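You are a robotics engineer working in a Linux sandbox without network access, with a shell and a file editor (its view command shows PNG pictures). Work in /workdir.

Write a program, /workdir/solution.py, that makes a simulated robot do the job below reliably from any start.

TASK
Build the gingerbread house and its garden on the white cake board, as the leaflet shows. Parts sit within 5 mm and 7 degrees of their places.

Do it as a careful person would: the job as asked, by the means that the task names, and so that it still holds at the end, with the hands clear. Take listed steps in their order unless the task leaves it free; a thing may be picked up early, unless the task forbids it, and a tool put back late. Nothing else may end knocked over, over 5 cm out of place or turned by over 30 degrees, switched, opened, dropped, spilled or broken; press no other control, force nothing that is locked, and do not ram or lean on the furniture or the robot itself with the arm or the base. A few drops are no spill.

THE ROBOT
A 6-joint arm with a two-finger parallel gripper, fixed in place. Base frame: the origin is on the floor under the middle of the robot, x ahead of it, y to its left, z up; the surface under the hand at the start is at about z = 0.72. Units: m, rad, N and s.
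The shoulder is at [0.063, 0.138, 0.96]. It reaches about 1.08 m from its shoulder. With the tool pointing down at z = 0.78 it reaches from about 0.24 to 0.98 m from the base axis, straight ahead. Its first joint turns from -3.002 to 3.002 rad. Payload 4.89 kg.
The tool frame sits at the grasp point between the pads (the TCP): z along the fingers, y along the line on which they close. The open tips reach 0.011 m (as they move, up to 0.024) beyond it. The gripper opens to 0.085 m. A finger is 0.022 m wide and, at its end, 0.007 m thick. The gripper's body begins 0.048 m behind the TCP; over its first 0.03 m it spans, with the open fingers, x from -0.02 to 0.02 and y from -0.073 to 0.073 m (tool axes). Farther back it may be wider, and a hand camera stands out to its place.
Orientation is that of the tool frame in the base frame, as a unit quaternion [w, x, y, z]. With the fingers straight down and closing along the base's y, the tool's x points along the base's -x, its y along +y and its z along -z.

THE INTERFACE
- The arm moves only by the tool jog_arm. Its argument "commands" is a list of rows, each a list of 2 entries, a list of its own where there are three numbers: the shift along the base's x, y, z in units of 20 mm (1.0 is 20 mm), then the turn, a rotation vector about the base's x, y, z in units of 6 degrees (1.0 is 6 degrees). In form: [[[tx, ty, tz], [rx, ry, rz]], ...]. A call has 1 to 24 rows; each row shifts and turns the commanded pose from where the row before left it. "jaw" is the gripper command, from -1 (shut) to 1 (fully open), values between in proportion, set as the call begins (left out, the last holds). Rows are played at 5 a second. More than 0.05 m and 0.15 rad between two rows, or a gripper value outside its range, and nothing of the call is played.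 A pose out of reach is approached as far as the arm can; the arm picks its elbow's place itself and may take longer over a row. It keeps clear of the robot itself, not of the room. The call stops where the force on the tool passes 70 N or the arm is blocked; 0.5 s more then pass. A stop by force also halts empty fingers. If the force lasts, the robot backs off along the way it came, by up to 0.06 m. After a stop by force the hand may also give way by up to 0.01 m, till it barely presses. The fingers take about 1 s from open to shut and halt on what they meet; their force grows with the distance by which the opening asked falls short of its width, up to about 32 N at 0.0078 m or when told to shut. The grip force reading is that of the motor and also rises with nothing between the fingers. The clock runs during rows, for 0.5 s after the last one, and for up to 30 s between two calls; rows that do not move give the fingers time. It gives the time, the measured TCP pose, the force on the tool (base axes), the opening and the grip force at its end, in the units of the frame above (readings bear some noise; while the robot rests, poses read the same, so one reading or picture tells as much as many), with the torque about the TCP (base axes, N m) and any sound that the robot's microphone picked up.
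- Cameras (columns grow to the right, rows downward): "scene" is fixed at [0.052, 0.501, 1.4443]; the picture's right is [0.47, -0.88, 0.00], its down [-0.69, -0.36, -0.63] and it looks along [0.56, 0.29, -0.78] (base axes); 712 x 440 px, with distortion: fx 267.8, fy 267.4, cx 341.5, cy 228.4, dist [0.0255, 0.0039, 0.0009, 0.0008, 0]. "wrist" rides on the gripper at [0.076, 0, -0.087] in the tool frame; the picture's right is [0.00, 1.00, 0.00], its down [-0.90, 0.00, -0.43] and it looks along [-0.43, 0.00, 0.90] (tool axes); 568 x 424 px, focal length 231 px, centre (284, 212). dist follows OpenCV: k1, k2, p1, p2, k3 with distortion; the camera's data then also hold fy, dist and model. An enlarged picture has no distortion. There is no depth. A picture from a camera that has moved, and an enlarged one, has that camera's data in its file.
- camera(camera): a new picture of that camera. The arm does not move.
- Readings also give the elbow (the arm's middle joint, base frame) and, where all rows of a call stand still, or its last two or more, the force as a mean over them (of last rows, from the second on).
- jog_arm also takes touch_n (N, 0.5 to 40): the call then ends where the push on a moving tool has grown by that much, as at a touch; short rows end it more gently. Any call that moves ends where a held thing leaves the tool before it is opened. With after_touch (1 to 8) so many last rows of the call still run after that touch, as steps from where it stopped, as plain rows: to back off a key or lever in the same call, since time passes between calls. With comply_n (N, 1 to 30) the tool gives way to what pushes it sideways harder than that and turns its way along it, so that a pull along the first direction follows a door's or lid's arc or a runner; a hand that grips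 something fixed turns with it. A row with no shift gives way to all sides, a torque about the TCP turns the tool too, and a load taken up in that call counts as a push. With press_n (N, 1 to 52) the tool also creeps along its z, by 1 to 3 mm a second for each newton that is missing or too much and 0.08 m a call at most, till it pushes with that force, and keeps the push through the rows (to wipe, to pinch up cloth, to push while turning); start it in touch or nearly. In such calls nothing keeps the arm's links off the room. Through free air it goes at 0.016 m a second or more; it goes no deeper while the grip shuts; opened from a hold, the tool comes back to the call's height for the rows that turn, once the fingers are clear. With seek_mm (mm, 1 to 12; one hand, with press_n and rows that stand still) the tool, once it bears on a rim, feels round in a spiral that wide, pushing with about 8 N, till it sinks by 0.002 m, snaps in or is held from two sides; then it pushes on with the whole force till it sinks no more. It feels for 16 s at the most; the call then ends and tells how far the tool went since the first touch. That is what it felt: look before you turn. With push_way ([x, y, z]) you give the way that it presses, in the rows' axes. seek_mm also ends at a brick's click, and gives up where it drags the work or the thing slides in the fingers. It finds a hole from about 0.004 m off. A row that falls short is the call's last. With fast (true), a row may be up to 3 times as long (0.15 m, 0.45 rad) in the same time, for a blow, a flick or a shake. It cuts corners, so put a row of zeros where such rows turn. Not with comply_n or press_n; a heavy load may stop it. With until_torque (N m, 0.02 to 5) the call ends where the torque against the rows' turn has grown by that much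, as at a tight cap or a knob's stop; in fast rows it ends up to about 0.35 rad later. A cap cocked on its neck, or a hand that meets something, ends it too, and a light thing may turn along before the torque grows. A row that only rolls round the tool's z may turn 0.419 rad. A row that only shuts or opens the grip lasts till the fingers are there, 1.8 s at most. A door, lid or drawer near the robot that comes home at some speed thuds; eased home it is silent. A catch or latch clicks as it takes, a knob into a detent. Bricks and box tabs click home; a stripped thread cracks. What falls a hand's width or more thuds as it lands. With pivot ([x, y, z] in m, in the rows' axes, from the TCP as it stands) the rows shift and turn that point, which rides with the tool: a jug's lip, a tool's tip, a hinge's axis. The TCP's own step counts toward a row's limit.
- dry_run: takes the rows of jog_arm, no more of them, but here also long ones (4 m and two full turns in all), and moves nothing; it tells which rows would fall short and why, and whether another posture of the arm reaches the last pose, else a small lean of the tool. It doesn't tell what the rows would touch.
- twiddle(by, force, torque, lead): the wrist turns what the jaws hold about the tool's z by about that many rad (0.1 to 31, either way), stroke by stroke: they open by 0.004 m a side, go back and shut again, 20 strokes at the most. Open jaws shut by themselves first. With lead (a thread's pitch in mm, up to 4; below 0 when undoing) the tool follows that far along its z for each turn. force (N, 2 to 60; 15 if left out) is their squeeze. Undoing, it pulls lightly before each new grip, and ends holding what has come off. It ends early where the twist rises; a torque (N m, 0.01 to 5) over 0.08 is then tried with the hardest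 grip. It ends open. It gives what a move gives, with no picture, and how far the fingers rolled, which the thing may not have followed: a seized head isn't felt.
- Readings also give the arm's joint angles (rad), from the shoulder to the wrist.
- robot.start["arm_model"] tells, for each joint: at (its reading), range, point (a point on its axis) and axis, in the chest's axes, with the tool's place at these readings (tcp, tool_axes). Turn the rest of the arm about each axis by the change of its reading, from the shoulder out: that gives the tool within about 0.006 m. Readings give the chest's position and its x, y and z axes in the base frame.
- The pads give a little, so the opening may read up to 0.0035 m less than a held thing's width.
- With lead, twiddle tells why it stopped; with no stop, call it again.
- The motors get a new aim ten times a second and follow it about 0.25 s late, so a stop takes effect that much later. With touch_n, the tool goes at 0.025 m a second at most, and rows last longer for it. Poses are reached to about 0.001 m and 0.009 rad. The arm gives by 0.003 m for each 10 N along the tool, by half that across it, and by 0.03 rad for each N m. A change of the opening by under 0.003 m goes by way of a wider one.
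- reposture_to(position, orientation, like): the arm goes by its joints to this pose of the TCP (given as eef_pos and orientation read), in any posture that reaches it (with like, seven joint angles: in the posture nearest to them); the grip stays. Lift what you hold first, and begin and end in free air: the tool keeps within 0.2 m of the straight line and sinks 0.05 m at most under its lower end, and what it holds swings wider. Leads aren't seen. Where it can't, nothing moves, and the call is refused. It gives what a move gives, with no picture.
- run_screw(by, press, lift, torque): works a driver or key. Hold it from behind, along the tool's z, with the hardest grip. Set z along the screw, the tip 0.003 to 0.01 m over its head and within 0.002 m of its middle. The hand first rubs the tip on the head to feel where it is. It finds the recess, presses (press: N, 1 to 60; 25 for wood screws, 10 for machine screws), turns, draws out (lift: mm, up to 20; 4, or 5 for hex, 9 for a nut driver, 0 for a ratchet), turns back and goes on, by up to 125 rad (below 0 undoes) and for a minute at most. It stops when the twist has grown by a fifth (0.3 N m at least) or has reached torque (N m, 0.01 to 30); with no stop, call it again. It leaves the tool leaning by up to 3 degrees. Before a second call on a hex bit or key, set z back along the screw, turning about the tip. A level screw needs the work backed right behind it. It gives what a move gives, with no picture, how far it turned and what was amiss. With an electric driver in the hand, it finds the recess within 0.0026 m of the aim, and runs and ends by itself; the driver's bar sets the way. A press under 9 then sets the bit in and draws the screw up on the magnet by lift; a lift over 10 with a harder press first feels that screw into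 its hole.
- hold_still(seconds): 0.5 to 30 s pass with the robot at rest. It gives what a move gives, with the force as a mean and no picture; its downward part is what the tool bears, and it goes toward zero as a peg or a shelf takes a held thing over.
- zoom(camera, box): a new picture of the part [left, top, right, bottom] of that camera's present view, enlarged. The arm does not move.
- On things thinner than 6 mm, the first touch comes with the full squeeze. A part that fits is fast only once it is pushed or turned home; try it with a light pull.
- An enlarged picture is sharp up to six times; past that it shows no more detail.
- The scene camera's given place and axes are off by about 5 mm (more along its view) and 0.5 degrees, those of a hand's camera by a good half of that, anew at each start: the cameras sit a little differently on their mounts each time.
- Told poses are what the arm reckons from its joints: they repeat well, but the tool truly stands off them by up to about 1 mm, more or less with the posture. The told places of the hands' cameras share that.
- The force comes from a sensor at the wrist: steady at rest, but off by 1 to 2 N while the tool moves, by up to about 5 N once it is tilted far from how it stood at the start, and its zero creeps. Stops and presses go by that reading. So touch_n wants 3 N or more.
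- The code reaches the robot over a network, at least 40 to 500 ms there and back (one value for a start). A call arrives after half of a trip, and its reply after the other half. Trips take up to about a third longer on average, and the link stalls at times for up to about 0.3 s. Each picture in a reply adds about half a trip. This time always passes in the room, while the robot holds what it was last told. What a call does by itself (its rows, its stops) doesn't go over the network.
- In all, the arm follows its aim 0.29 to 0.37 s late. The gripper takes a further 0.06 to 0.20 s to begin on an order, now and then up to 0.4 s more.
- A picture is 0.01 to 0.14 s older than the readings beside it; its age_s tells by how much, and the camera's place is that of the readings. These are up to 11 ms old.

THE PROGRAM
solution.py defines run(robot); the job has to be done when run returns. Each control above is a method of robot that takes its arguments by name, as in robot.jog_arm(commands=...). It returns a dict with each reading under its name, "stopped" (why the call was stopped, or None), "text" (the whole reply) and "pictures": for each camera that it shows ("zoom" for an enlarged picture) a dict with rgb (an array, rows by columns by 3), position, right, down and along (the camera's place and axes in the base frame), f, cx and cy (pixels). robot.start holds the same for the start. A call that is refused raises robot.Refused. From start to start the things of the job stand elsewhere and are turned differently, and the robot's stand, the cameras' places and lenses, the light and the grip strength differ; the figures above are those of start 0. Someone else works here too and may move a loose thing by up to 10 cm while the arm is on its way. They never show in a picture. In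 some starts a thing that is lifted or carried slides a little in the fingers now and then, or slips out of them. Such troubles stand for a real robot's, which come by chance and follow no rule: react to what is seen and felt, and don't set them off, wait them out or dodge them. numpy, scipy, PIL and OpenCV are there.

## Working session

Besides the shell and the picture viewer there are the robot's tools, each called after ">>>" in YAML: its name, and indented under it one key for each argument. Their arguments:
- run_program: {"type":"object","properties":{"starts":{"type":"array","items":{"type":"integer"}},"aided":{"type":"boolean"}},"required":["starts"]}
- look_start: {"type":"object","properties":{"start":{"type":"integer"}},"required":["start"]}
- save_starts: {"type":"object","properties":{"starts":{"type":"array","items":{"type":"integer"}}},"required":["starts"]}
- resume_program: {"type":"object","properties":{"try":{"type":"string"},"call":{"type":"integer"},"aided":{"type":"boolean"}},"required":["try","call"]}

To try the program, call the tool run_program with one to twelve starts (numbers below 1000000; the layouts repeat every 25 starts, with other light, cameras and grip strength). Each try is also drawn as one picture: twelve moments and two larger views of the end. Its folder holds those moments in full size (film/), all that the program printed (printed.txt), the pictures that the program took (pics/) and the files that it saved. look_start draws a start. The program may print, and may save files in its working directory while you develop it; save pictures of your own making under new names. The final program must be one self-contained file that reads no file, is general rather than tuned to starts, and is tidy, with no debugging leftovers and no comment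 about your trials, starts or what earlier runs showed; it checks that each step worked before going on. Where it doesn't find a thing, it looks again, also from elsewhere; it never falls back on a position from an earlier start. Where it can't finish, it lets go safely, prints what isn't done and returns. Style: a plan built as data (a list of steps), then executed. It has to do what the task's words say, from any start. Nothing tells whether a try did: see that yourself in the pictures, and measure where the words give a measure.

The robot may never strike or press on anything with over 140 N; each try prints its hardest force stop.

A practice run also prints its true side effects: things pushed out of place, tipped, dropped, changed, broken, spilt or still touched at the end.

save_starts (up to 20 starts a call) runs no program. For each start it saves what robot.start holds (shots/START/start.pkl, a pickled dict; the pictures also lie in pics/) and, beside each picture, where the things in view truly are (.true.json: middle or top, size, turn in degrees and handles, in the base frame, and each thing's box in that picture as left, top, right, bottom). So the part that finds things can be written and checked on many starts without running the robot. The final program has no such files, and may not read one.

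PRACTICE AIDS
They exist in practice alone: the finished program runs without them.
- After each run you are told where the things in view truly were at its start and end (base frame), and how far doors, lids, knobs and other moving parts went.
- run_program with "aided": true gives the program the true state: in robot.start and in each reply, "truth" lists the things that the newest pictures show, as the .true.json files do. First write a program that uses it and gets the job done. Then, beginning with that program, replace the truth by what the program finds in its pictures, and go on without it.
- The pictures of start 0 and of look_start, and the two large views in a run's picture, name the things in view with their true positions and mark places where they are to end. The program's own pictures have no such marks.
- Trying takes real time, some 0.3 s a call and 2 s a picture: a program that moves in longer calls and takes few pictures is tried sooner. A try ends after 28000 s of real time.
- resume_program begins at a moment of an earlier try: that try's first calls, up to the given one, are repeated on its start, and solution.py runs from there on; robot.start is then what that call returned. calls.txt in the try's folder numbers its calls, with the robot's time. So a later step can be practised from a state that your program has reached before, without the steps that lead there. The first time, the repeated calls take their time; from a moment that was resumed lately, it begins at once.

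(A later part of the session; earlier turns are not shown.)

```bash
cd /workdir; cat src/i_hand.py; cat dev/spy.py dev/garden.py dev/mk.sh
```

```text
# ---------------------------------------------------------------- taking and setting down

ALONG, ACROSS, BOTH = np.array([1, 0]), np.array([0, 1]), np.array([1, 1])      # level ways, as the pads lie
FEELERS = np.array([(1, 0), (-1, 0), (0, 1), (0, -1), (2, 0), (-2, 0), (1, 1), (-1, -1), (1, -1), (-1, 1),
                    (0, 2), (0, -2)])


@dataclass
class Load:
    """What the hand holds."""
    shape: Shape
    pinch: Pinch
    pose: np.ndarray        # in the tool's frame
    source: np.ndarray      # where it was taken from
    grasp: np.ndarray       # the tool's pose there

    @property
    def points(self):
        return carry(self.pose, self.shape.sketch)


def free_ways(shape, height):
    """The ways in which a part that has landed so high may be off; a tree tip has two ledges that tell."""
    if shape is TIP and 0.015 < height < 0.04:
        return ALONG if height > 26.5 * MM else ACROSS
    return BOTH


class Handler(Surveyor):
    """Takes parts and sets them down."""

    def __init__(self, robot):
        super().__init__(robot)
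        self.load = None

    @property
    def held(self):
        return Thing(self.load.shape, self.arm.pose @ self.load.pose)

    @property
    def ways(self):
        """The level directions along the pads, towards the camera, and across them."""
        across = unit(self.arm.aim[:3, 1] * (1, 1, 0))
        return np.array([np.cross(UP, across), across])

    def tool_for(self, pose):
        return pose @ inverse(self.load.pose)

    def holds(self, pinch):
        return self.arm.squeeze > 1.2 and self.arm.opening > pinch.width - 3.5 * MM

    def take(self, thing, transfer):
        arm, scene, pinch = self.arm, self.scene, transfer.pinch
        back = shift(0, 0, -stand_off(thing.shape, transfer))
        arm.ready(pinch.open)
        self.travel(thing.pose @ transfer.hold @ back)
        view = arm.picture(np.vstack([thing.corners, disc(thing.middle, 0.025)]))
        turns = (2, 0.2, 2) if thing.standing else (1, 1, 2)
        found = refit(scene, thing, [view], slack_of((1.5, 2, 0.4), turns), (4, 3, 1.5, 0.6))
        if found.merit < 0.25 and found.share < 0.5:
            raise Trouble("its part was not under the hand")
        thing.pose = nearest_spin(thing.shape, found.pose, thing.pose)
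        grasp = thing.pose @ transfer.hold
        arm.follow([grasp @ back])
        if arm.go(grasp, 4 * MM, touch_n=5):
            if np.linalg.norm(step_between(arm.pose, grasp)[:3]) > 2.5 * MM:
                arm.go(grasp @ back, 0.01)
                raise Trouble("the fingers met something")
            arm.follow([moved(arm.aim, 0.7 * MM * UP)])
        arm.grip(pinch.shut)
        if arm.crash or not self.holds(pinch) or arm.opening > pinch.width + 3 * MM:
            thing.state = "broken" if arm.crash else "loose"
            arm.grip(pinch.open)
            arm.go(grasp @ back, 0.01)
            raise Trouble("the fingers did not get hold of its part")
        hold = nudged(transfer.hold, offset(grasp, arm.pose) * (1, 0, 1, 0, 1, 0))      # the pads centre the part
        scene.parts.remove(thing)
        self.load = Load(thing.shape, pinch, inverse(hold), thing.pose, arm.pose)
        lift = Obstacles(scene).lift_to_clear(thing.shape, thing.pose)
        if arm.go(moved(arm.aim, (lift + 0.012) * UP), 5 * MM):
            raise Trouble(arm.stopped)

    def sight_load(self, goal, radius, doubt):
        """A picture of the load and of so much round its goal; mends the load's pose in the hand."""
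        arm, load = self.arm, self.load
        if not self.holds(load.pinch):
            raise Trouble("its part slipped out of the fingers")
        view = arm.picture(np.vstack([self.held.corners, disc(goal[:3, 3], radius)]), 1.12)
        found = fit_held(self.scene, self.held, load.pinch, view, doubt)
        if found.good(0.35, 8):
            load.pose = inverse(arm.pose) @ found.pose
        return view

    def hidden(self, view, but=None):
        """The scene's mask, with the load."""
        mask = self.scene.hidden(view, but)
        if self.load:
            outline = view.silhouette(self.load.shape.solids, view.tool @ self.load.pose)
            mask |= cv2.dilate(outline, np.ones((7, 7), np.uint8))
        return {view: mask}

    def vantage(self, pose):
        """A shift from a pose of the load that bares what is under it to the camera, if there is room for one."""
        tool, obstacles = self.tool_for(pose), Obstacles(self.scene)
        along, across = unit(tool[:3, :2].T * (1, 1, 0))
        for by in (toward * along + aside * across for toward in (0.012, 0) for aside in (0.013, -0.013)):
            if obstacles.clear(line(tool, moved(tool, by), 3 * MM), self.arm.opening, self.load.points, 3 * MM):
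                return by
        return np.zeros(3)

    def lower(self, pose, stride=1.2 * MM, touch_n=3):
        """Moves the load gently to a pose and rests there; returns whether it touched something on the way."""
        tool = self.tool_for(pose)
        stopped = self.arm.follow(line(self.arm.aim, tool, stride, 0.02) + [tool] * 2, touch_n=touch_n)
        if not self.holds(self.load.pinch):
            raise Trouble("its part slipped out of the fingers")
        return bool(stopped)

    def steer(self, pose, ways, point=(0, 0, 0)):
        """Brings the load to a pose, and a point of it exactly so in those ways; returns False at a touch.

        The joints stick on small moves, so each correction comes with a run-up.
        """
        if self.lower(pose, 4 * MM, 4):
            return False
        arm, axes = self.arm, np.vstack([self.ways * ways[:, None], UP])
        for _ in range(4):
            miss = axes @ (carry(pose, point) - carry(self.held.pose, point))
            if (abs(miss) < np.array([0.3, 0.3, 0.7]) * MM).all():
                break
            mended = moved(arm.aim, 0.8 * miss @ axes)
            arm.follow([moved(mended, 3 * MM * axes.sum(0))] + [mended] * 3)
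            arm.aim = self.tool_for(pose)
        return True

    def height_over(self, goal):
        return self.held.pose[2, 3] - goal[2, 3]

    def tuck_in(self, goal, lift):
        """Leads a long biscuit into its slot: one corner first, slid to the slot's end, and then the other."""
        arm, half, obstacles = self.arm, self.load.shape.half_base, Obstacles(self.scene)

        def corner(end, along, height, tilt):
            raised = goal @ shift(end * along * MM, 0, (SLOT_DEEP + height) * MM)
            return pivoted(raised, (end * half, 0, 0), turn(0, end * tilt * DEG, 0))

        end = max((1, -1), key=lambda end: obstacles.room(self.tool_for(corner(end, 1.2, -2, 3)), arm.opening))
        if lift > 2 * SLOT_DEEP * MM:       # a wall has to pass between the gables first
            if not self.steer(moved(goal, (lift + MM) * UP), BOTH) or self.lower(corner(end, 0, 4, 0), 1.7 * MM):
                return False
        if not self.steer(corner(end, -1.2, 2, 3), BOTH, (end * half, 0, 0)):
            return False
        arm.follow([arm.aim] * 4)
        free = arm.force[2]
        if self.lower(corner(end, -1.2, -2, 3), 0.8 * MM) or arm.force[2] > free + 1.8:
            return False
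        way = [arm.aim] + [self.tool_for(corner(end, *stage))
                           for stage in ((0.9, -2, 3), (0.9, -2, 0), (0.9, -4, 0), (0, -4, 0))]
        arm.follow([pose for a, b in zip(way, way[1:]) for pose in line(a, b, MM, 0.012)] + way[-1:] * 2)
        return arm.force[2] < free + 4 and self.lower(moved(goal, -3 * MM * UP)) and self.height_over(goal) < 3 * MM

    def feel_in(self, goal, lift, socket):
        """Lowers the load to its goal; where it lands on a rim, it is raised, set a little aside and tried again."""
        shape = self.load.shape
        spots, ways, hover, ledge = [np.zeros(3)], BOTH, lift + MM, np.inf
        while spots:
            spot = spots.pop(0)
            if not self.steer(moved(goal, spot + hover * UP), ways * bool(socket)):
                return False
            touched = (self.lower(moved(goal, spot + (hover - 5.5 * MM) * UP), 0.6 * MM)
                       or self.lower(moved(goal, spot - 5 * MM * UP)))
            height = self.height_over(goal)
            if height < np.clip(socket / 2, 3 * MM, 6 * MM):
                return touched or not socket
            if height < ledge - 3 * MM and socket:
                ways, stride = free_ways(shape, height), (0.75 if shape.flat else 1.3) * MM
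                spots = [spot + stride * feeler @ self.ways for feeler in FEELERS if (feeler * ways == feeler).all()]
                if shape is LOLLIPOP and abs(height - socket) < 5 * MM:
                    self.slide_along_sight(height - socket)
                    spots.insert(0, spot)
                ledge = self.height_over(goal)
            hover = ledge + 2.5 * MM
            self.arm.go(moved(self.arm.aim, 2.5 * MM * UP))
        return False

    def slide_along_sight(self, lower):
        """The load's foot was felt to be so much lower than thought: it is farther along the camera's line of sight."""
        pose = self.held.pose
        sight = pose[:3, 3] - carry(self.arm.pose, CAMERA[:3, 3])
        self.load.pose = inverse(self.arm.pose) @ moved(pose, sight * lower / -sight[2])

    def release(self):
        """Opens the fingers and draws them back; returns the thing that was held."""
        arm, load, thing = self.arm, self.load, self.held
        self.scene.parts.append(thing)
        self.load = None
        arm.grip(load.pinch.open)
        back = stand_off(load.shape, Transfer(load.pinch, inverse(load.pose), thing.pose, 0))
        arm.go(arm.aim @ shift(0, 0, -back), 8 * MM)
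        return thing

    def put_back(self):
        """Sets the load down where it was taken, with the hand as it stood then."""
        load = self.load

        def place():
            pose = load.grasp @ load.pose
            lowest = [carry(each, load.shape.corners)[:, 2].min() for each in (load.source, pose)]
            return pose if load.shape is LOLLIPOP else moved(pose, (lowest[0] - lowest[1]) * UP)

        lift = Obstacles(self.scene).lift_to_clear(load.shape, place())
        self.travel(self.tool_for(moved(place(), (lift + 0.02) * UP)), load.points)
        self.sight_load(load.source, 0.03, "bumped")
        if not self.feel_in(place(), lift + 3 * MM, RAIL_HIGH * Thing(load.shape, load.source).standing):
            self.lower(moved(self.held.pose, -0.03 * UP))
        self.release().pose = load.source

    def recover(self):
        """After trouble: gets the hand empty and free."""
        arm = self.arm
        if self.load and not arm.follow([arm.aim]) and self.holds(self.load.pinch):
            with suppress(Trouble):
                self.put_back()
        if self.load and self.holds(self.load.pinch):
            with suppress(Trouble):
                self.lower(moved(self.held.pose, -0.3 * UP), 3 * MM)
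        if self.load:
            self.lose(self.release())


# ================================================================ SPY (development only)
import pickle, time, traceback, warnings
warnings.filterwarnings('ignore',message='Gimbal')
T0=time.time()
class Abort(Exception): pass
LOG=open('log.txt','w'); EVENTS=[]; STATE=dict(pic=0,calls=0,b=None)
def log(*a):
    print(*a,file=LOG); LOG.flush()
def r3(v,k=1e3,n=1): return (np.asarray(v)*k).round(n).tolist()
def shw(T): return r3(T[:3,3]), np.degrees(Rotation.from_matrix(T[:3,:3]).as_euler('xyz')).round(1).tolist()
def dif(a,b,at=(0,0,0)):
    return r3(carry(b,at)-carry(a,at),1e3,2), np.degrees(step_between(a,b)[3:]).round(1).tolist()
def wrap(owner,name):
    def deco(f):
        old=getattr(owner,name) if isinstance(owner,type) else owner[name]
        def new(*a,**k): return f(old,*a,**k)
        if isinstance(owner,type): setattr(owner,name,new)
        else: owner[name]=new
        return new
    return deco
def snapshot(b):
    sc=b.scene; ld=getattr(b,'load',None)
    return dict(things=[(t.shape.name,t.pose.copy(),t.state) for t in list(sc.furniture.values())+sc.parts],wall=sc.wall,top=sc.top,
                seat=b.arm.lens.seat,mount=b.arm.lens.mount,white=b.arm.lens.white,calls=STATE['calls'],pic=STATE['pic'],aim=b.arm.aim,
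                load=ld and (ld.shape.name,PINCHES[ld.shape].index(ld.pinch),ld.pose,ld.source))
def event(kind,**k):
    EVENTS.append(dict(kind=kind,**snapshot(STATE['b']),**k))
def dump(): pickle.dump(EVENTS,open('events.pkl','wb'))
@wrap(Surveyor,'__init__')
def _(old,self,robot):
    STATE['b']=self; old(self,robot)
@wrap(Arm,'note')
def _(old,self,reply):
    old(self,reply)
    if reply is not self.robot.start: STATE['calls']+=1
    if STATE['calls']>1100 or time.time()-T0>3300: raise Abort('cap')
    for l in reply['text'].split('\n'):
        if 'heard' in l: log('      !!',l)
@wrap(Arm,'follow')
def _(old,self,poses,**o):
    r=old(self,poses,**o)
    if r and 'as much as was asked' not in r or r and o.get('touch_n')==5 or ('jaw' in o and o['jaw'] not in (1,-1) and self.squeeze>1): log('      c%d t%.0f follow'%(STATE['calls'],self.reply['clock']),len(poses),{k:(round((v+1)*42.5,1) if k=='jaw' else v) for k,v in o.items()},'z %.1f'%(self.pose[2,3]*1e3),'F',self.force.round(1).tolist(),'open %.1f sq %.1f'%(self.opening*1e3,self.squeeze),(r or '')[:90])
    return r
@wrap(Arm,'picture')
def _(old,self,*a,**k):
    v=old(self,*a,**k); STATE['pic']+=1; STATE['calls']+=1; v.index=STATE['pic']; v.call=STATE['calls']; v.opening=self.opening
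    return v
def vinfo(views): return [(v.call,v.opening) for v in views]
@wrap(Surveyor,'survey')
def _(old,self):
    t=time.process_time()
    try: old(self)
    finally:
        sc=self.scene; log('SURVEY done c%d t%.0f cpu %.0f'%(STATE['calls'],self.arm.reply['clock'],time.process_time()-t),'seat',r3(offset(np.eye(4),self.arm.lens.seat)),'white',self.arm.lens.white.round(2),'missing',[s.name for s in KIT if sc.missing(s)],'wall',sc.wall is not None and shw(sc.wall))
        for t in list(sc.furniture.values())+sc.parts: log('    ',t.shape.name,r3(t.middle),shw(t.pose)[1])
        event('survey'); dump()
@wrap(Surveyor,'search_round')
def _(old,self,point,radius):
    n=len(self.scene.parts); r=old(self,point,radius)
    log('   search_round c%d'%STATE['calls'],r3(point,1e3,0),round(radius,2),'found',[(p.shape.name,r3(p.middle,1e3,0)) for p in self.scene.parts[n:]],'leads',len(r)); return r
@wrap(Surveyor,'sight')
def _(old,self,thing,*a,**k):
    STATE['sighted']=old(self,thing,*a,**k); return STATE['sighted']
@wrap(globals(),'refit')
def _(old,scene,thing,views,slack,reaches,hidden=None,guesses=()):
    f=old(scene,thing,views,slack,reaches,hidden,guesses); m=f.merit
    if hidden is None or thing.state=='placed':
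        log('   refit c%d'%views[0].call,thing.shape.name,'merit %.2f fill %.2f n %d/%d'%(m,f.fill,f.count,f.sought),'moved',*dif(thing.pose,f.pose,thing.shape.body))
        event('refit',name=thing.shape.name,views=vinfo(views),prior=thing.pose,fitted=f.pose,slack=slack,reaches=reaches)
    return f
@wrap(Planner,'next_transfer')
def _(old,self,start,goal,stops=2):
    t=time.process_time(); tr=old(self,start,goal,stops); thing=Thing(self.shape,start)
    if stops==2:
        if tr:
            a,b=thing.pose@tr.hold,tr.goal@tr.hold
            log('   plan cpu %.1f'%(time.process_time()-t),'from',r3(thing.middle,1e3,0),'up %.2f'%thing.pose[2,2],'lean %.0f>%.0f cost %.2f'%(angle_between(a[:3,2],-UP)/DEG,angle_between(b[:3,2],-UP)/DEG,tr.cost),'hold',*shw(tr.hold),'PARK' if np.linalg.norm(tr.goal[:3,3]-goal[:3,3])>MM else '')
        else: log('   plan NONE cpu %.1f'%(time.process_time()-t)); event('noplan',name=thing.shape.name,prior=thing.pose,goal=goal)
    return tr
@wrap(globals(),'fit_held')
def _(old,*a,**k):
    f=old(*a,**k); STATE['fit']=f; return f
@wrap(globals(),'fit_board')
def _(old,*a,**k):
    f=old(*a,**k); STATE['fitb']=f; return f
@wrap(Handler,'steer')
def _(old,self,pose,ways,point=(0,0,0)):
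    c=STATE['calls']; r=old(self,pose,ways,point)
    log('   steer c%d n %d'%(STATE['calls'],STATE['calls']-c),'miss',r3(np.vstack([self.ways,UP])@(carry(self.held.pose,point)-carry(pose,point)),1e3,2),'yaw %.2f'%(step_between(pose,self.held.pose)[5]/DEG),'F',self.arm.force.round(1).tolist(),'' if r else 'TOUCHED'); return r
@wrap(Handler,'lower')
def _(old,self,pose,*a,**k):
    r=old(self,pose,*a,**k); g=STATE.get('goal')
    if g is not None and not (a and a[0]>3*MM): log('   lower c%d'%STATE['calls'],'TOUCH' if r else 'free','at',r3(np.vstack([self.ways,UP])@(self.held.pose[:3,3]-g[:3,3])),'F',self.arm.force.round(1).tolist(),'sq %.1f'%self.arm.squeeze)
    return r
@wrap(Handler,'tuck_in')
def _(old,self,goal,lift):
    STATE['goal']=goal; r=old(self,goal,lift); log('   TUCK',bool(r),'h %.1f'%(self.height_over(goal)*1e3),'F',self.arm.force.round(1).tolist()); STATE['goal']=None; return r
@wrap(Handler,'feel_in')
def _(old,self,goal,*a):
    STATE['goal']=goal; r=old(self,goal,*a); log('   FEEL',bool(r),'h %.1f'%(self.height_over(goal)*1e3)); STATE['goal']=None; return r
@wrap(Handler,'put_back')
def _(old,self):
    log('   PUTBACK c%d'%STATE['calls']); return old(self)
@wrap(Handler,'sight_load')
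def _(old,self,*a,**k):
    ld=self.load; before=ld.pose; v=old(self,*a,**k); f=STATE['fit']; T=self.arm.pose
    log('   load c%d share %.2f n %d'%(v.call,f.share,f.count),'grip pt',r3(carry(ld.pose,ld.pinch.spots.mean(0))-carry(before,ld.pinch.spots.mean(0)),1e3,2),'turn(tool)',np.degrees(step_between(before,ld.pose)[3:]).round(1).tolist(),'foot(world)',dif(T@before,T@ld.pose)[0])
    event('load',name=ld.shape.name,views=vinfo([v]),prior=T@before,fitted=T@ld.pose)
    return v
@wrap(Builder,'track_board')
def _(old,self,view,*a,**k):
    before=self.scene.board; r=old(self,view,*a,**k); f=STATE['fitb']
    log('   board c%d share %.2f n %d'%(view.call,f.share,f.count),*dif(before,self.scene.board),r)
    event('board',views=vinfo([view]),prior=before,fitted=self.scene.board)
    return r
@wrap(Handler,'release')
def _(old,self,*a,**k):
    st=STATE.get('step'); now=self.arm.pose@self.load.pose
    return old(self,*a,**k)
@wrap(Builder,'check')
def _(old,self,step,thing,*a,**k):
    r=old(self,step,thing,*a,**k); f=STATE['sighted'][0]; d,an=error_of(thing.shape,f.pose,self.goal_of(step))
    log('   CHECK',step.name,r,'%.1f mm %.1f deg'%(d*1e3,an/DEG),'merit %.2f'%f.merit,*shw(inverse(self.scene.board)@f.pose)); return r
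@wrap(Builder,'attempt')
def _(old,self,step,*a,**k):
    STATE['step']=step
    log('STEP',step.name,'c%d t%.0f real %.0f'%(STATE['calls'],self.arm.reply['clock'],time.time()-T0)); event('attempt',step=step.name); dump()
    try: return old(self,step,*a,**k)
    except (Trouble,self.arm.robot.Refused) as e:
        log('   TROUBLE',type(e).__name__,e); raise
@wrap(Builder,'build')
def _(old,self,step):
    why=old(self,step)
    if why: raise Abort(step.name+': '+why)
@wrap(Surveyor,'hunt')
def _(old,self,leads,shapes):
    if STATE.get('step'): self.sweeps_left=min(self.sweeps_left,STATE.get('sweeps',0))
    return old(self,leads,shapes)
@wrap(globals(),'run')
def _(old,robot):
    t=time.time()
    try: old(robot)
    except Abort as e: log('ABORT',e); print('ABORT',e)
    except Exception:
        log(traceback.format_exc()); print(traceback.format_exc()[-400:])
    finally:
        log('END c%d t%.0f real %.0f'%(STATE['calls'],STATE['b'].arm.reply['clock'],time.time()-t)); event('end'); dump()

PLAN[:] = [s for s in PLAN if s.shape not in (GABLE, WALL, ROOF, CHIMNEY)]
#!/bin/bash
# mk.sh exp.py : solution.py = src + experiment
cd /workdir; cat src/*.py "$@" > solution.py; python3 -c "import ast;ast.parse(open('/workdir/solution.py').read())"
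```

```bash
cd /workdir; sed -n '/STEP left tree foot/,$p' runs/027_start576/log.txt | cut -c1-200 | head -150
```

```text
STEP left tree foot c97 t180 real 228
   refit c99 tree foot merit 0.80 fill 1.00 n 89/106 moved [-1.03, -0.05, -0.05] [-0.1, -0.0, -0.7]
   plan cpu 0.5 from [299.0, 648.0, 762.0] up 1.00 lean 0>0 cost 0.17 hold [-0.0, 0.0, 61.9] [180.0, 0.0, 180.0] 
   refit c103 tree foot merit 0.93 fill 1.00 n 190/200 moved [-0.37, -0.58, 0.1] [0.2, -0.2, 0.1]
      c106 t196 follow 1 {'jaw': 4.5} z 790.2 F [-0.1, 0.4, 0.5] open 6.0 sq 5.6 
   load c109 share 0.45 n 27 grip pt [1.57, 0.07, 14.72] turn(tool) [-0.0, -0.0, 0.1] foot(world) [1.09, -1.24, -14.71]
   board c109 share 1.00 n 291 [-0.43, -0.57, 0.14] [-0.0, 0.0, 0.0] True
   load c111 share 0.49 n 45 grip pt [-0.11, -0.01, -0.0] turn(tool) [-0.0, 0.0, 0.0] foot(world) [-0.07, 0.09, 0.0]
   board c111 share 0.99 n 177 [0.16, -0.21, 0.05] [0.0, 0.0, -0.0] True
   steer c112 n 1 miss [0.12, -0.2, -0.39] yaw -0.00 F [0.6, 0.0, 0.1] 
   lower c113 TOUCH at [0.1, -0.3, 15.2] F [0.7, -0.1, 0.5] sq 5.9
   steer c118 n 4 miss [0.0, 0.01, 0.3] yaw -0.00 F [0.4, 0.3, 0.2] 
   lower c119 TOUCH at [0.8, -0.3, 14.7] F [0.9, 0.6, 0.8] sq 5.7
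   steer c123 n 3 miss [-0.05, 0.15, -0.4] yaw -0.00 F [0.6, 0.2, 0.5] 
   lower c124 TOUCH at [-0.7, 0.0, 15.1] F [0.5, -0.2, 1.1] sq 5.7
   steer c129 n 4 miss [-0.1, -0.03, -0.7] yaw -0.00 F [0.0, 0.0, 0.5] 
   lower c130 TOUCH at [-0.1, 0.4, 15.4] F [-0.1, 0.2, 1.2] sq 5.8
   steer c132 n 1 miss [0.12, -0.3, 0.0] yaw -0.00 F [0.2, 0.2, -0.0] 
   lower c133 TOUCH at [0.2, -0.8, 15.1] F [0.0, 0.1, 0.5] sq 6.4
   steer c137 n 3 miss [0.24, 0.16, -0.2] yaw -0.00 F [-0.0, 0.6, 0.2] 
   lower c138 TOUCH at [1.7, -0.2, 14.5] F [0.4, 0.3, 1.1] sq 6.3
   steer c141 n 2 miss [0.13, -0.13, -0.2] yaw -0.00 F [0.2, 0.2, 0.1] 
   lower c142 TOUCH at [-0.9, -0.1, 15.5] F [-0.2, 0.1, 0.9] sq 5.3
   steer c144 n 1 miss [0.0, 0.25, -0.4] yaw -0.00 F [0.3, 0.5, 0.1] 
   lower c145 TOUCH at [0.8, 0.4, 15.3] F [0.0, 0.6, 0.6] sq 5.9
   steer c151 n 5 miss [0.16, -0.02, 0.1] yaw -0.00 F [0.1, -0.1, 0.1] 
   lower c152 TOUCH at [-0.7, -0.8, 15.4] F [0.1, 0.4, 1.0] sq 5.7
   steer c154 n 1 miss [0.0, 0.06, -0.5] yaw -0.00 F [-0.0, -0.1, 0.5] 
   lower c155 TOUCH at [0.5, -0.9, 14.8] F [-0.4, 0.0, 0.3] sq 5.7
   steer c159 n 3 miss [0.09, 0.11, -0.5] yaw -0.00 F [0.2, 0.4, 0.6] 
   lower c160 TOUCH at [-0.6, 0.6, 15.8] F [-0.4, 0.3, 0.8] sq 6.2
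   steer c162 n 1 miss [-0.24, 0.07, -0.1] yaw -0.00 F [-0.4, 0.1, 0.3] 
   lower c163 TOUCH at [-0.2, 1.5, 15.6] F [-0.6, 0.1, 0.7] sq 6.1
   steer c166 n 2 miss [0.12, 0.03, -0.5] yaw -0.00 F [0.1, 0.4, 0.3] 
   lower c167 TOUCH at [-0.0, -1.5, 15.2] F [0.4, 0.3, 1.0] sq 6.0
   FEEL False h 17.0
   load c171 share 0.48 n 42 grip pt [-0.08, 0.29, -0.01] turn(tool) [-0.0, 0.0, 0.1] foot(world) [-0.26, -0.15, 0.0]
   board c171 share 1.00 n 179 [-0.04, 0.15, 0.17] [0.0, 0.0, -0.0] True
   steer c174 n 3 miss [0.11, -0.15, 0.13] yaw -0.05 F [0.0, 0.7, 0.3] 
   lower c175 TOUCH at [-0.2, 0.0, 14.7] F [0.3, -0.7, 1.0] sq 5.9
   steer c181 n 5 miss [-0.21, 0.56, -0.1] yaw -0.05 F [0.3, -0.0, 0.1] 
   lower c182 TOUCH at [0.6, 0.2, 14.4] F [0.7, 0.6, 0.2] sq 5.9
   steer c188 n 5 miss [-0.41, 0.56, -0.2] yaw -0.05 F [0.0, 0.1, 0.2] 
   lower c189 TOUCH at [-1.1, 0.3, 15.0] F [0.5, 0.1, 0.4] sq 5.7
   steer c193 n 3 miss [0.11, 0.09, 0.6] yaw -0.05 F [0.2, 0.2, 0.5] 
   lower c194 TOUCH at [0.3, 0.3, 14.7] F [0.4, 0.4, 0.0] sq 5.9
   steer c196 n 1 miss [0.19, -0.17, -0.2] yaw -0.05 F [-0.2, -0.2, 0.1] 
   lower c197 TOUCH at [0.5, -0.7, 15.3] F [-0.6, 0.5, 0.8] sq 6.2
   steer c203 n 5 miss [0.38, -0.36, -0.3] yaw -0.05 F [0.1, 0.1, 0.4] 
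   lower c204 TOUCH at [1.9, -0.4, 13.9] F [0.3, 0.3, 1.0] sq 6.1
   steer c210 n 5 miss [0.27, 0.2, -0.5] yaw -0.05 F [-0.0, 0.2, 0.3] 
   lower c211 TOUCH at [-1.2, -0.2, 15.0] F [-0.2, 0.3, 0.3] sq 5.7
   steer c217 n 5 miss [-0.0, -0.68, 0.4] yaw -0.05 F [0.4, 0.3, 0.5] 
   lower c218 TOUCH at [0.8, 0.1, 14.2] F [0.1, 0.1, 0.9] sq 6.9
   steer c222 n 3 miss [0.16, -0.11, -0.2] yaw -0.05 F [0.1, -0.1, 0.4] 
   lower c223 TOUCH at [-0.5, -0.8, 14.9] F [0.1, 0.2, 0.8] sq 5.7
   steer c225 n 1 miss [0.14, -0.03, -0.2] yaw -0.05 F [0.4, 0.3, 0.3] 
   lower c226 TOUCH at [0.8, -0.9, 14.2] F [0.4, 0.3, 0.9] sq 5.9
   steer c230 n 3 miss [-0.06, -0.12, -0.6] yaw -0.05 F [0.2, 0.0, 0.2] 
   lower c231 TOUCH at [-0.9, 0.7, 15.1] F [0.5, -0.1, 1.0] sq 5.6
   steer c236 n 4 miss [0.18, -0.16, -0.0] yaw -0.05 F [0.5, 0.2, 0.7] 
   lower c237 TOUCH at [0.0, 0.8, 15.0] F [0.5, 0.2, 0.7] sq 5.8
   steer c242 n 4 miss [0.26, -0.2, -0.0] yaw -0.05 F [0.1, -0.0, 0.5] 
   lower c243 TOUCH at [0.1, -1.8, 15.5] F [0.4, -0.4, 1.6] sq 5.6
   FEEL False h 17.3
   TROUBLE Trouble its part would not go into its place
   PUTBACK c246
   load c248 share 0.48 n 47 grip pt [-0.07, -0.02, -0.0] turn(tool) [0.0, 0.0, -0.0] foot(world) [-0.03, 0.07, 0.0]
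   steer c249 n 1 miss [0.19, 0.06, 0.1] yaw 0.00 F [0.4, 0.2, 0.5] 
   lower c250 TOUCH at [0.2, -0.2, 11.4] F [0.0, 0.3, 1.0] sq 6.2
   steer c252 n 1 miss [-0.19, 0.28, 0.4] yaw -0.00 F [0.4, 0.3, 0.5] 
   lower c253 TOUCH at [0.5, 0.4, 11.3] F [0.9, 0.5, 1.1] sq 5.8
   steer c255 n 1 miss [0.25, 0.1, 0.5] yaw -0.00 F [0.3, -0.3, 0.5] 
   lower c256 TOUCH at [-0.8, 0.0, 11.3] F [0.5, 0.9, 0.8] sq 5.7
   steer c258 n 1 miss [-0.06, -0.1, 0.6] yaw -0.00 F [0.5, 0.4, 0.4] 
   lower c259 TOUCH at [0.1, 0.8, 11.4] F [0.0, 0.3, 0.6] sq 5.8
   steer c264 n 4 miss [0.24, 0.05, 0.3] yaw -0.00 F [0.5, 0.1, 0.4] 
   lower c265 TOUCH at [0.3, -0.8, 11.5] F [0.5, 0.4, 1.3] sq 5.7
   steer c271 n 5 miss [0.25, -0.12, -0.2] yaw -0.00 F [0.5, 0.1, 0.4] 
   lower c272 TOUCH at [1.6, -0.1, 11.3] F [-0.5, 0.1, 1.3] sq 5.7
   steer c278 n 5 miss [0.03, 0.85, -0.6] yaw -0.00 F [0.1, -0.2, 0.6] 
   lower c279 TOUCH at [-1.8, 0.7, 11.3] F [0.1, 0.0, 0.7] sq 5.7
   steer c282 n 2 miss [0.26, 0.22, 0.3] yaw -0.00 F [0.3, 0.1, 0.7] 
   lower c283 TOUCH at [0.4, 0.0, 11.4] F [0.5, -0.1, 1.8] sq 5.7
   steer c286 n 2 miss [0.14, -0.2, 0.3] yaw -0.00 F [0.2, 0.0, 0.4] 
   lower c287 TOUCH at [-1.4, -0.3, 11.5] F [0.9, 0.3, 1.0] sq 5.7
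   steer c292 n 4 miss [0.05, -0.25, -0.3] yaw -0.00 F [0.4, 0.2, 0.5] 
   lower c293 TOUCH at [1.0, -0.8, 11.3] F [-0.1, -0.1, 0.7] sq 5.7
   steer c298 n 4 miss [0.28, 0.2, 0.3] yaw -0.00 F [0.2, 0.1, 0.2] 
   lower c299 TOUCH at [-0.6, 1.2, 11.5] F [-0.1, 0.2, 1.2] sq 5.8
   steer c301 n 1 miss [0.11, -0.0, -0.4] yaw -0.00 F [0.2, -0.0, 0.4] 
   lower c302 TOUCH at [0.3, 1.8, 11.4] F [0.4, -0.1, 0.9] sq 5.6
   steer c308 n 5 miss [0.28, -0.26, 0.5] yaw -0.00 F [0.3, -0.1, 0.2] 
   lower c309 TOUCH at [0.1, -2.0, 11.4] F [0.3, -0.1, 1.1] sq 5.6
   FEEL False h 13.4
STEP left tree foot c313 t483 real 651
   refit c316 tree foot merit 0.05 fill 0.79 n 9/106 moved [-0.14, 0.7, 0.04] [0.0, 0.0, -0.4]
   refit c318 tree foot merit 0.09 fill 0.68 n 12/71 moved [-0.79, -0.57, -0.01] [0.0, 0.0, 0.1]
   refit c320 tree foot merit 0.00 fill 0.13 n 5/74 moved [-1.05, -0.5, -0.04] [-0.0, 0.0, 0.4]
   search_round c324 [298.0, 647.0, 762.0] 0.13 found [] leads 1
   search_round c328 [311.0, 696.0, 734.0] 0.08 found [('tree foot', [308.0, 693.0, 738.0])] leads 0
   TROUBLE Trouble its part was not where it had been
STEP left tree foot c328 t504 real 676
   refit c330 tree foot merit 0.81 fill 1.00 n 128/153 moved [-0.06, 0.41, -0.34] [1.1, -1.1, -0.2]
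   plan NONE cpu 5.1
   refit c332 tree foot merit 0.02 fill 0.85 n 4/107 moved [1.44, 0.1, 0.04] [0.0, 0.0, 0.3]
   refit c334 tree foot merit 0.09 fill 0.94 n 10/74 moved [2.27, -0.02, 0.03] [-0.0, 0.0, -0.3]
   refit c336 tree foot merit 0.13 fill 1.00 n 10/57 moved [-5.24, -6.97, -0.47] [6.2, -6.5, -0.7]
   search_round c340 [354.0, 699.0, 762.0] 0.13 found [] leads 2
   search_round c344 [356.0, 688.0, 762.0] 0.08 found [] leads 2
   TROUBLE Trouble its part was not where it had been
STEP left tree foot c344 t529 real 708
   refit c346 tree foot merit 0.00 fill 0.00 n 0/106 moved [-0.0, 0.0, 0.0] [0.0, -0.0, 0.0]
   board c346 share 1.00 n 194 [0.04, 0.08, 0.08] [0.0, -0.0, 0.0] True
   search_round c350 [334.0, 549.0, 758.0] 0.13 found [('tree foot', [355.0, 688.0, 763.0])] leads 0
   CHECK left tree foot False 0.1 mm 0.0 deg merit 0.00 [-106.0, -30.1, -14.1] [-0.0, 0.0, -0.0]
   refit c352 tree foot merit 0.80 fill 1.00 n 126/153 moved [0.29, -0.09, -0.36] [0.1, -0.0, 0.0]
   plan NONE cpu 5.1
   refit c354 tree foot merit 0.73 fill 1.00 n 88/116 moved [-0.7, -0.4, -0.86] [-5.8, 6.6, 5.2]
   plan cpu 0.5 from [355.0, 688.0, 762.0] up 0.99 lean 9>0 cost 0.35 hold [-0.0, 0.0, 61.9] [180.0, 0.0, 0.0] 
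   refit c358 tree foot merit 0.94 fill 1.00 n 83/84 moved [-0.49, -0.27, 0.1] [0.8, -1.1, -0.9]
      c361 t557 follow 1 {'jaw': 4.5} z 790.4 F [0.6, -0.0, 0.5] open 6.0 sq 6.3 
   load c364 share 0.74 n 39 grip pt [0.88, 0.23, 0.02] turn(tool) [-0.0, 0.0, 0.1] foot(world) [0.46, -0.79, -0.02]
   board c364 share 1.00 n 291 [0.06, -0.24, -0.28] [-0.0, -0.0, 0.0] True
   load c366 share 0.93 n 63 grip pt [-0.01, 0.05, -0.03] turn(tool) [-0.0, 0.0, 0.0] foot(world) [-0.05, -0.03, 0.03]
   board c366 share 1.00 n 165 [0.02, 0.03, 0.08] [0.0, 0.0, -0.0] True
   steer c371 n 5 miss [-0.13, -0.14, -0.05] yaw -0.19 F [0.2, -0.0, 0.7] 
   lower c372 free at [0.3, -0.4, 10.4] F [0.2, -0.2, 0.4] sq 5.9
   lower c373 TOUCH at [0.0, -0.4, 0.0] F [0.2, 0.1, 0.5] sq 5.7
   FEEL True h 0.0
   refit c378 tree foot merit 0.80 fill 1.00 n 89/106 moved [-0.02, 0.77, 0.66] [-0.1, -0.1, 0.0]
   board c378 share 0.99 n 197 [0.02, 0.47, 0.36] [0.0, -0.0, 0.0] True
   CHECK left tree foot True 0.5 mm 0.1 deg merit 0.80 [-106.2, -29.8, -13.7] [-0.0, -0.1, -0.0]
STEP right tree foot c378 t586 real 781
   refit c380 tree foot merit 0.80 fill 1.00 n 125/152 moved [-0.17, 0.19, -0.17] [-0.3, 0.5, 0.3]
   plan NONE cpu 5.1
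   TROUBLE Trouble no part for it can be found and reached
STEP right tree foot c380 t588 real 788
   refit c382 tree foot merit 0.81 fill 1.00 n 125/150 moved [-0.01, 0.08, -0.23] [-0.1, 0.2, 0.1]
   plan NONE cpu 5.1
   TROUBLE Trouble no part for it can be found and reached
STEP right tree foot c382 t594 real 798
   refit c384 tree foot merit 0.75 fill 1.00 n 118/152 moved [0.06, 0.11, -0.04] [0.6, -0.7, -0.2]
   plan NONE cpu 5.1
   TROUBLE Trouble no part for it can be found and reached
STEP right tree foot c384 t601 real 809
   refit c386 tree foot merit 0.80 fill 1.00 n 124/150 moved [0.05, 0.09, -0.17] [-0.4, 0.5, 0.2]
   plan NONE cpu 5.0
   TROUBLE Trouble no part for it can be found and reached
STEP right tree foot c386 t607 real 821
```

```bash
cd /workdir/dev; cat t23.py; cat ev.py; cat st.py; cat lib.py; cat sub.py
```

```text
"""in-hand strips with the slide estimate (left ticks: before, right ticks: after): t23.py RUN:call ..."""
from ev import *
ims=[]
for a in sys.argv[1:]:
    r,c=a.split(':'); c=int(c); E=events(r)
    e=next(e for e in E if e['kind']=='load' and e['views'][0][0]==c)
    v=view_of(r,c,lens_of(e),e['views'][0][1]); sh=NAMES[e['name']]; pose=e['prior']
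    th=Thing(sh,pose); about=frame(v.tool[:3,:3],carry(th.pose,PINCHES[sh][0].spots.mean(0))); hid=scene_of(e).hidden(v,th)
    s=slide_of(th,v,about,hid,False); o=offset(np.eye(4),s); print(a,(o[[0,2]]*1e3).round(1),round(o[4]/DEG,1))
    im=np.clip(v.rgb[:,:,::-1]*bright(v)*1.2,0,255).astype(np.uint8)
    cov=(hid&(1-v.hand))>0; im[cov]=im[cov]*0.6+np.array([100,0,0])
    u=v.project(carry(pose,sh.body)); x0=int(u[0])-50
    im=cv2.resize(im[:,x0:x0+100],None,fx=2,fy=2,interpolation=cv2.INTER_CUBIC)
    ring=sh.solids[0].points.reshape(4,-1,3)[1]*(1,0,1); ring=ring[corners_in_sight(ring[:,::2],carry(inverse(pose),v.pose[:3,3])[::2])]
    for p in v.project(carry(pose,ring)): cv2.line(im,(40,int(p[1]*2)),(75,int(p[1]*2)),(0,255,0),1)
    for p in v.project(carry(about@s@inverse(about)@pose,ring)): cv2.line(im,(125,int(p[1]*2)),(160,int(p[1]*2)),(0,255,255),1)
    cv2.putText(im,a[-8:],(4,16),0,0.55,(0,0,0),3); cv2.putText(im,a[-8:],(4,16),0,0.55,(255,255,255),1)
    ims.append(im)
cv2.imwrite('/workdir/pics/m.png',np.hstack(ims))
"""ev.py RUN call [call...] : overlays of the fits at those calls"""
from lib import *
import pickle,sys,glob
from PIL import Image
NAMES={s.name:s for s in list(KIT)+[BOARD,RACK,MAT,LEAFLET]}
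def rundir(r): return r if os.path.isdir(r) else sorted(glob.glob(f'/workdir/runs/{r}' if '_' in r else f'/workdir/runs/*_start{r}'))[-1]
def events(r): return pickle.load(open(rundir(r)+'/events.pkl','rb'))
def scene_of(e):
    sc=Scene(); sc.top=e['top']; sc.wall=e['wall']; sc.clutter=0
    for n,p,placed in e['things']:
        sh=NAMES[n]
        if sh in KIT: sc.parts.append(Thing(sh,p,{True:'placed',False:'loose'}.get(placed,placed)))
        else: sc.furniture[sh]=Thing(sh,p)
    return sc
def lens_of(e):
    l=Lens(); l.seat,l.mount,l.white=e['seat'],e['mount'],e['white']; return l
@lru_cache(None)
def picfiles(d):
    calls=[int(l.split()[0]) for l in open(d+'/calls.txt') if l.split()[-1] in ('zoom','camera')]
    files=sorted((f for f in glob.glob(d+'/pics/*.png') if not os.path.basename(f).startswith('000_')),key=lambda f:int(os.path.basename(f).split('_')[0]))
    if len(calls)!=len(files): print('pictures',len(files),'calls',len(calls))
    return dict(zip(calls,files))
def view_of(r,call,lens,opening=0.085):
    p=picfiles(rundir(r))[call]; d=json.load(open(p[:-4]+'.json'))
    d['rgb']=np.array(Image.open(p).convert('RGB')); v=View(d,lens,opening); v.call=call; return v
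def nearest(E,call): 
    return min(E,key=lambda e:abs(e['calls']-call))
def outline(im,v,shape,pose,col,z=1):
    eye=carry(inverse(pose),v.pose[:3,3])
    for s in shape.solids:
        a,b=s.rim(eye)
        for p,q in zip(v.project(carry(pose,a)),v.project(carry(pose,b))):
            cv2.line(im,tuple(np.clip(p*z*8,-3e4,3e4).astype(int)),tuple(np.clip(q*z*8,-3e4,3e4).astype(int)),col,1,cv2.LINE_AA,3)
def bright(v): return float(np.clip(150/np.percentile(v.rgb.mean(2),75),1,3))
def picture(r,call,E=None,z=1):
    E=E or events(r); es=[e for e in E if any(c==call for c,_ in e.get('views',[]))]
    e=es[0] if es else nearest(E,call); op=dict(e.get('views',[])).get(call,0.085)
    v=view_of(r,call,lens_of(e),op); sc=scene_of(e); marks=[]; pose=np.eye(4)
    if es and 'name' in e:
        sh=NAMES[e['name']]; pose=e['fitted']; th=next((t for t in sc.parts if np.allclose(t.pose,e['prior'])),None)
        marks=outline_marks(v,sh.solids,pose,2.5,sc.hidden(v,th) if th else v.hand,floor_under(sc,th) if th else -np.inf)
    im=overlay(v,marks,pose,gain=bright(v),z=z)
    if es and 'name' in e and len(sum([list(m.weights) for m in marks],[]))<25: outline(im,v,sh,pose,(255,0,255),z)
    cv2.putText(im,str(call),(4,16),0,0.55,(0,0,0),3); cv2.putText(im,str(call),(4,16),0,0.55,(255,255,255),1)
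    return im
if __name__=='__main__':
    r=sys.argv[1]; E=events(r); ims=[picture(r,int(c),E) for c in sys.argv[2:]]
    vis.mosaic(ims,'/workdir/pics/m.png',2 if len(ims) in (2,4) else 3,True,scale=1 if len(ims)<=4 else 0.8)
"""st.py RUNPREFIX [filter] [-a]: one line per attempt that was not smooth (-a: all)"""
import sys,glob,re
args=[a for a in sys.argv[1:] if a!='-a']; every='-a' in sys.argv
flt=args[1] if len(args)>1 else ''
for d in sorted(glob.glob(f'/workdir/runs/{args[0]}*')):
    txt=open(d+'/log.txt').read(); smooth=0; tag=d.split('start')[-1]
    for blk in txt.split('\nSTEP ')[1:]:
        L=blk.split('\n'); name,c0=re.match(r'(.*) c(\d+)',L[0]).groups()
        if not re.search(flt,name): continue
        out=[]; rough=False; n=0
        for l in L[1:]:
            m=re.search(r'lean (\d+)>(\d+)',l)
            if m: out.append('%s>%s%s'%(*m.groups(),'P' if 'PARK' in l else ''))
            m=re.search(r'load c(\d+) share (\S+) n \d+ grip pt \[(.*?)\] turn\(tool\) \[(.*?)\]',l)
            if m and len([o for o in out if o.startswith('L')])<1:
                g=[float(x) for x in m.group(3).split(',')]; t=[float(x) for x in m.group(4).split(',')]
                out.append('L%s(%s|%s)'%(m.group(1),' '.join('%.1f'%x for x in g),m.group(4).replace(',',''))); rough|=max(map(abs,g))>2.2 or max(map(abs,t))>4
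            m=re.search(r'lower c\d+ TOUCH at \[(.*?)\]',l)
            if m: out.append('@%.1f'%float(m.group(1).split(',')[2])); n+=1
            if 'TOUCHED' in l: out.append('steerT')
            m=re.search(r'(TUCK|FEEL) False h (\S+)',l)
            if m: out.append('X'+m.group(2)); rough=True
            m=re.search(r'CHECK .* (True|False) (\S+) mm (\S+) deg',l)
            if m: out.append('%s %s/%s'%(m.group(1)[0],m.group(2),m.group(3))); rough|=m.group(1)=='False'
            if 'TROUBLE' in l: out.append('TR:'+l.split('Trouble',1)[-1][:40]); rough=True
            if '!!' in l: out.append(l.strip()[:50]); rough=True
            if 'PUTBACK' in l: out.append('PB')
        if every or rough or n>1: print(tag,'c'+c0,name.replace('lollipop','lol').replace('right','R').replace('left','L').replace('tree ',''),*out)
        else: smooth+=1
    print(tag,'smooth',smooth,*[l[:90] for l in txt.split('\n') if l.startswith(('ABORT','END','Traceback'))])
import glob,sys,os
sys.path.insert(0,'/workdir/dev')
_src=''.join(open(p).read() for p in sorted(glob.glob('/workdir/src/*.py')))
open('/workdir/dev/_built.py','w').write(_src)
from _built import *
import vis,json,time
def overlay(view,marks_or_none,pose,solids=None,gain=1.4,z=2):
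    im=cv2.resize(np.clip(view.rgb[:,:,::-1]*gain,0,255).astype(np.uint8),None,fx=z,fy=z,interpolation=cv2.INTER_LINEAR)
    for c in cv2.findContours(view.hand,cv2.RETR_LIST,cv2.CHAIN_APPROX_NONE)[0]: cv2.polylines(im,[c*z],True,(255,128,0),1)
    for m in marks_or_none:
        u=view.project(carry(pose,m.points)); e=m.errors(pose)
        for p,w,ee in zip(u,m.weights,e):
            cv2.circle(im,(int(p[0]*z),int(p[1]*z)),1,(0,255,0) if w>0 and abs(ee)<1.2 else (0,255,255) if w>0 else (0,0,255),-1)
    return im
def show(T): return (T[:3,3]*1e3).round(2).tolist(), np.degrees(Rotation.from_matrix(T[:3,:3]).as_euler('xyz')).round(2).tolist()
def sub(p,a,b,n=1):
    s=open('/workdir/src/'+p).read(); assert s.count(a)>=1,(p,a); open('/workdir/src/'+p,'w').write(s.replace(a,b) if n==0 else s.replace(a,b,n))
def between(p,a,b,new):
    s=open('/workdir/src/'+p).read(); i=s.index(a); j=s.index(b,i) if b else len(s); open('/workdir/src/'+p,'w').write(s[:i]+new+s[j:])
```

```bash
cd /workdir/dev; python3 t23.py 576:109 576:111 576:171 576:364 576:366; python3 ev.py 576 103 109 111 316 && cp ../pics/m.png ../pics/m2.png; python3 t23.py 576:109 576:111 576:171 576:364 576:366 >/dev/null
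```

```text
576:109 [ 1.2 14.7] 0.0
576:111 [0. 0.] 0.0
576:171 [0. 0.] 0.0
576:364 [0. 0.] 0.0
576:366 [0. 0.] 0.0
```

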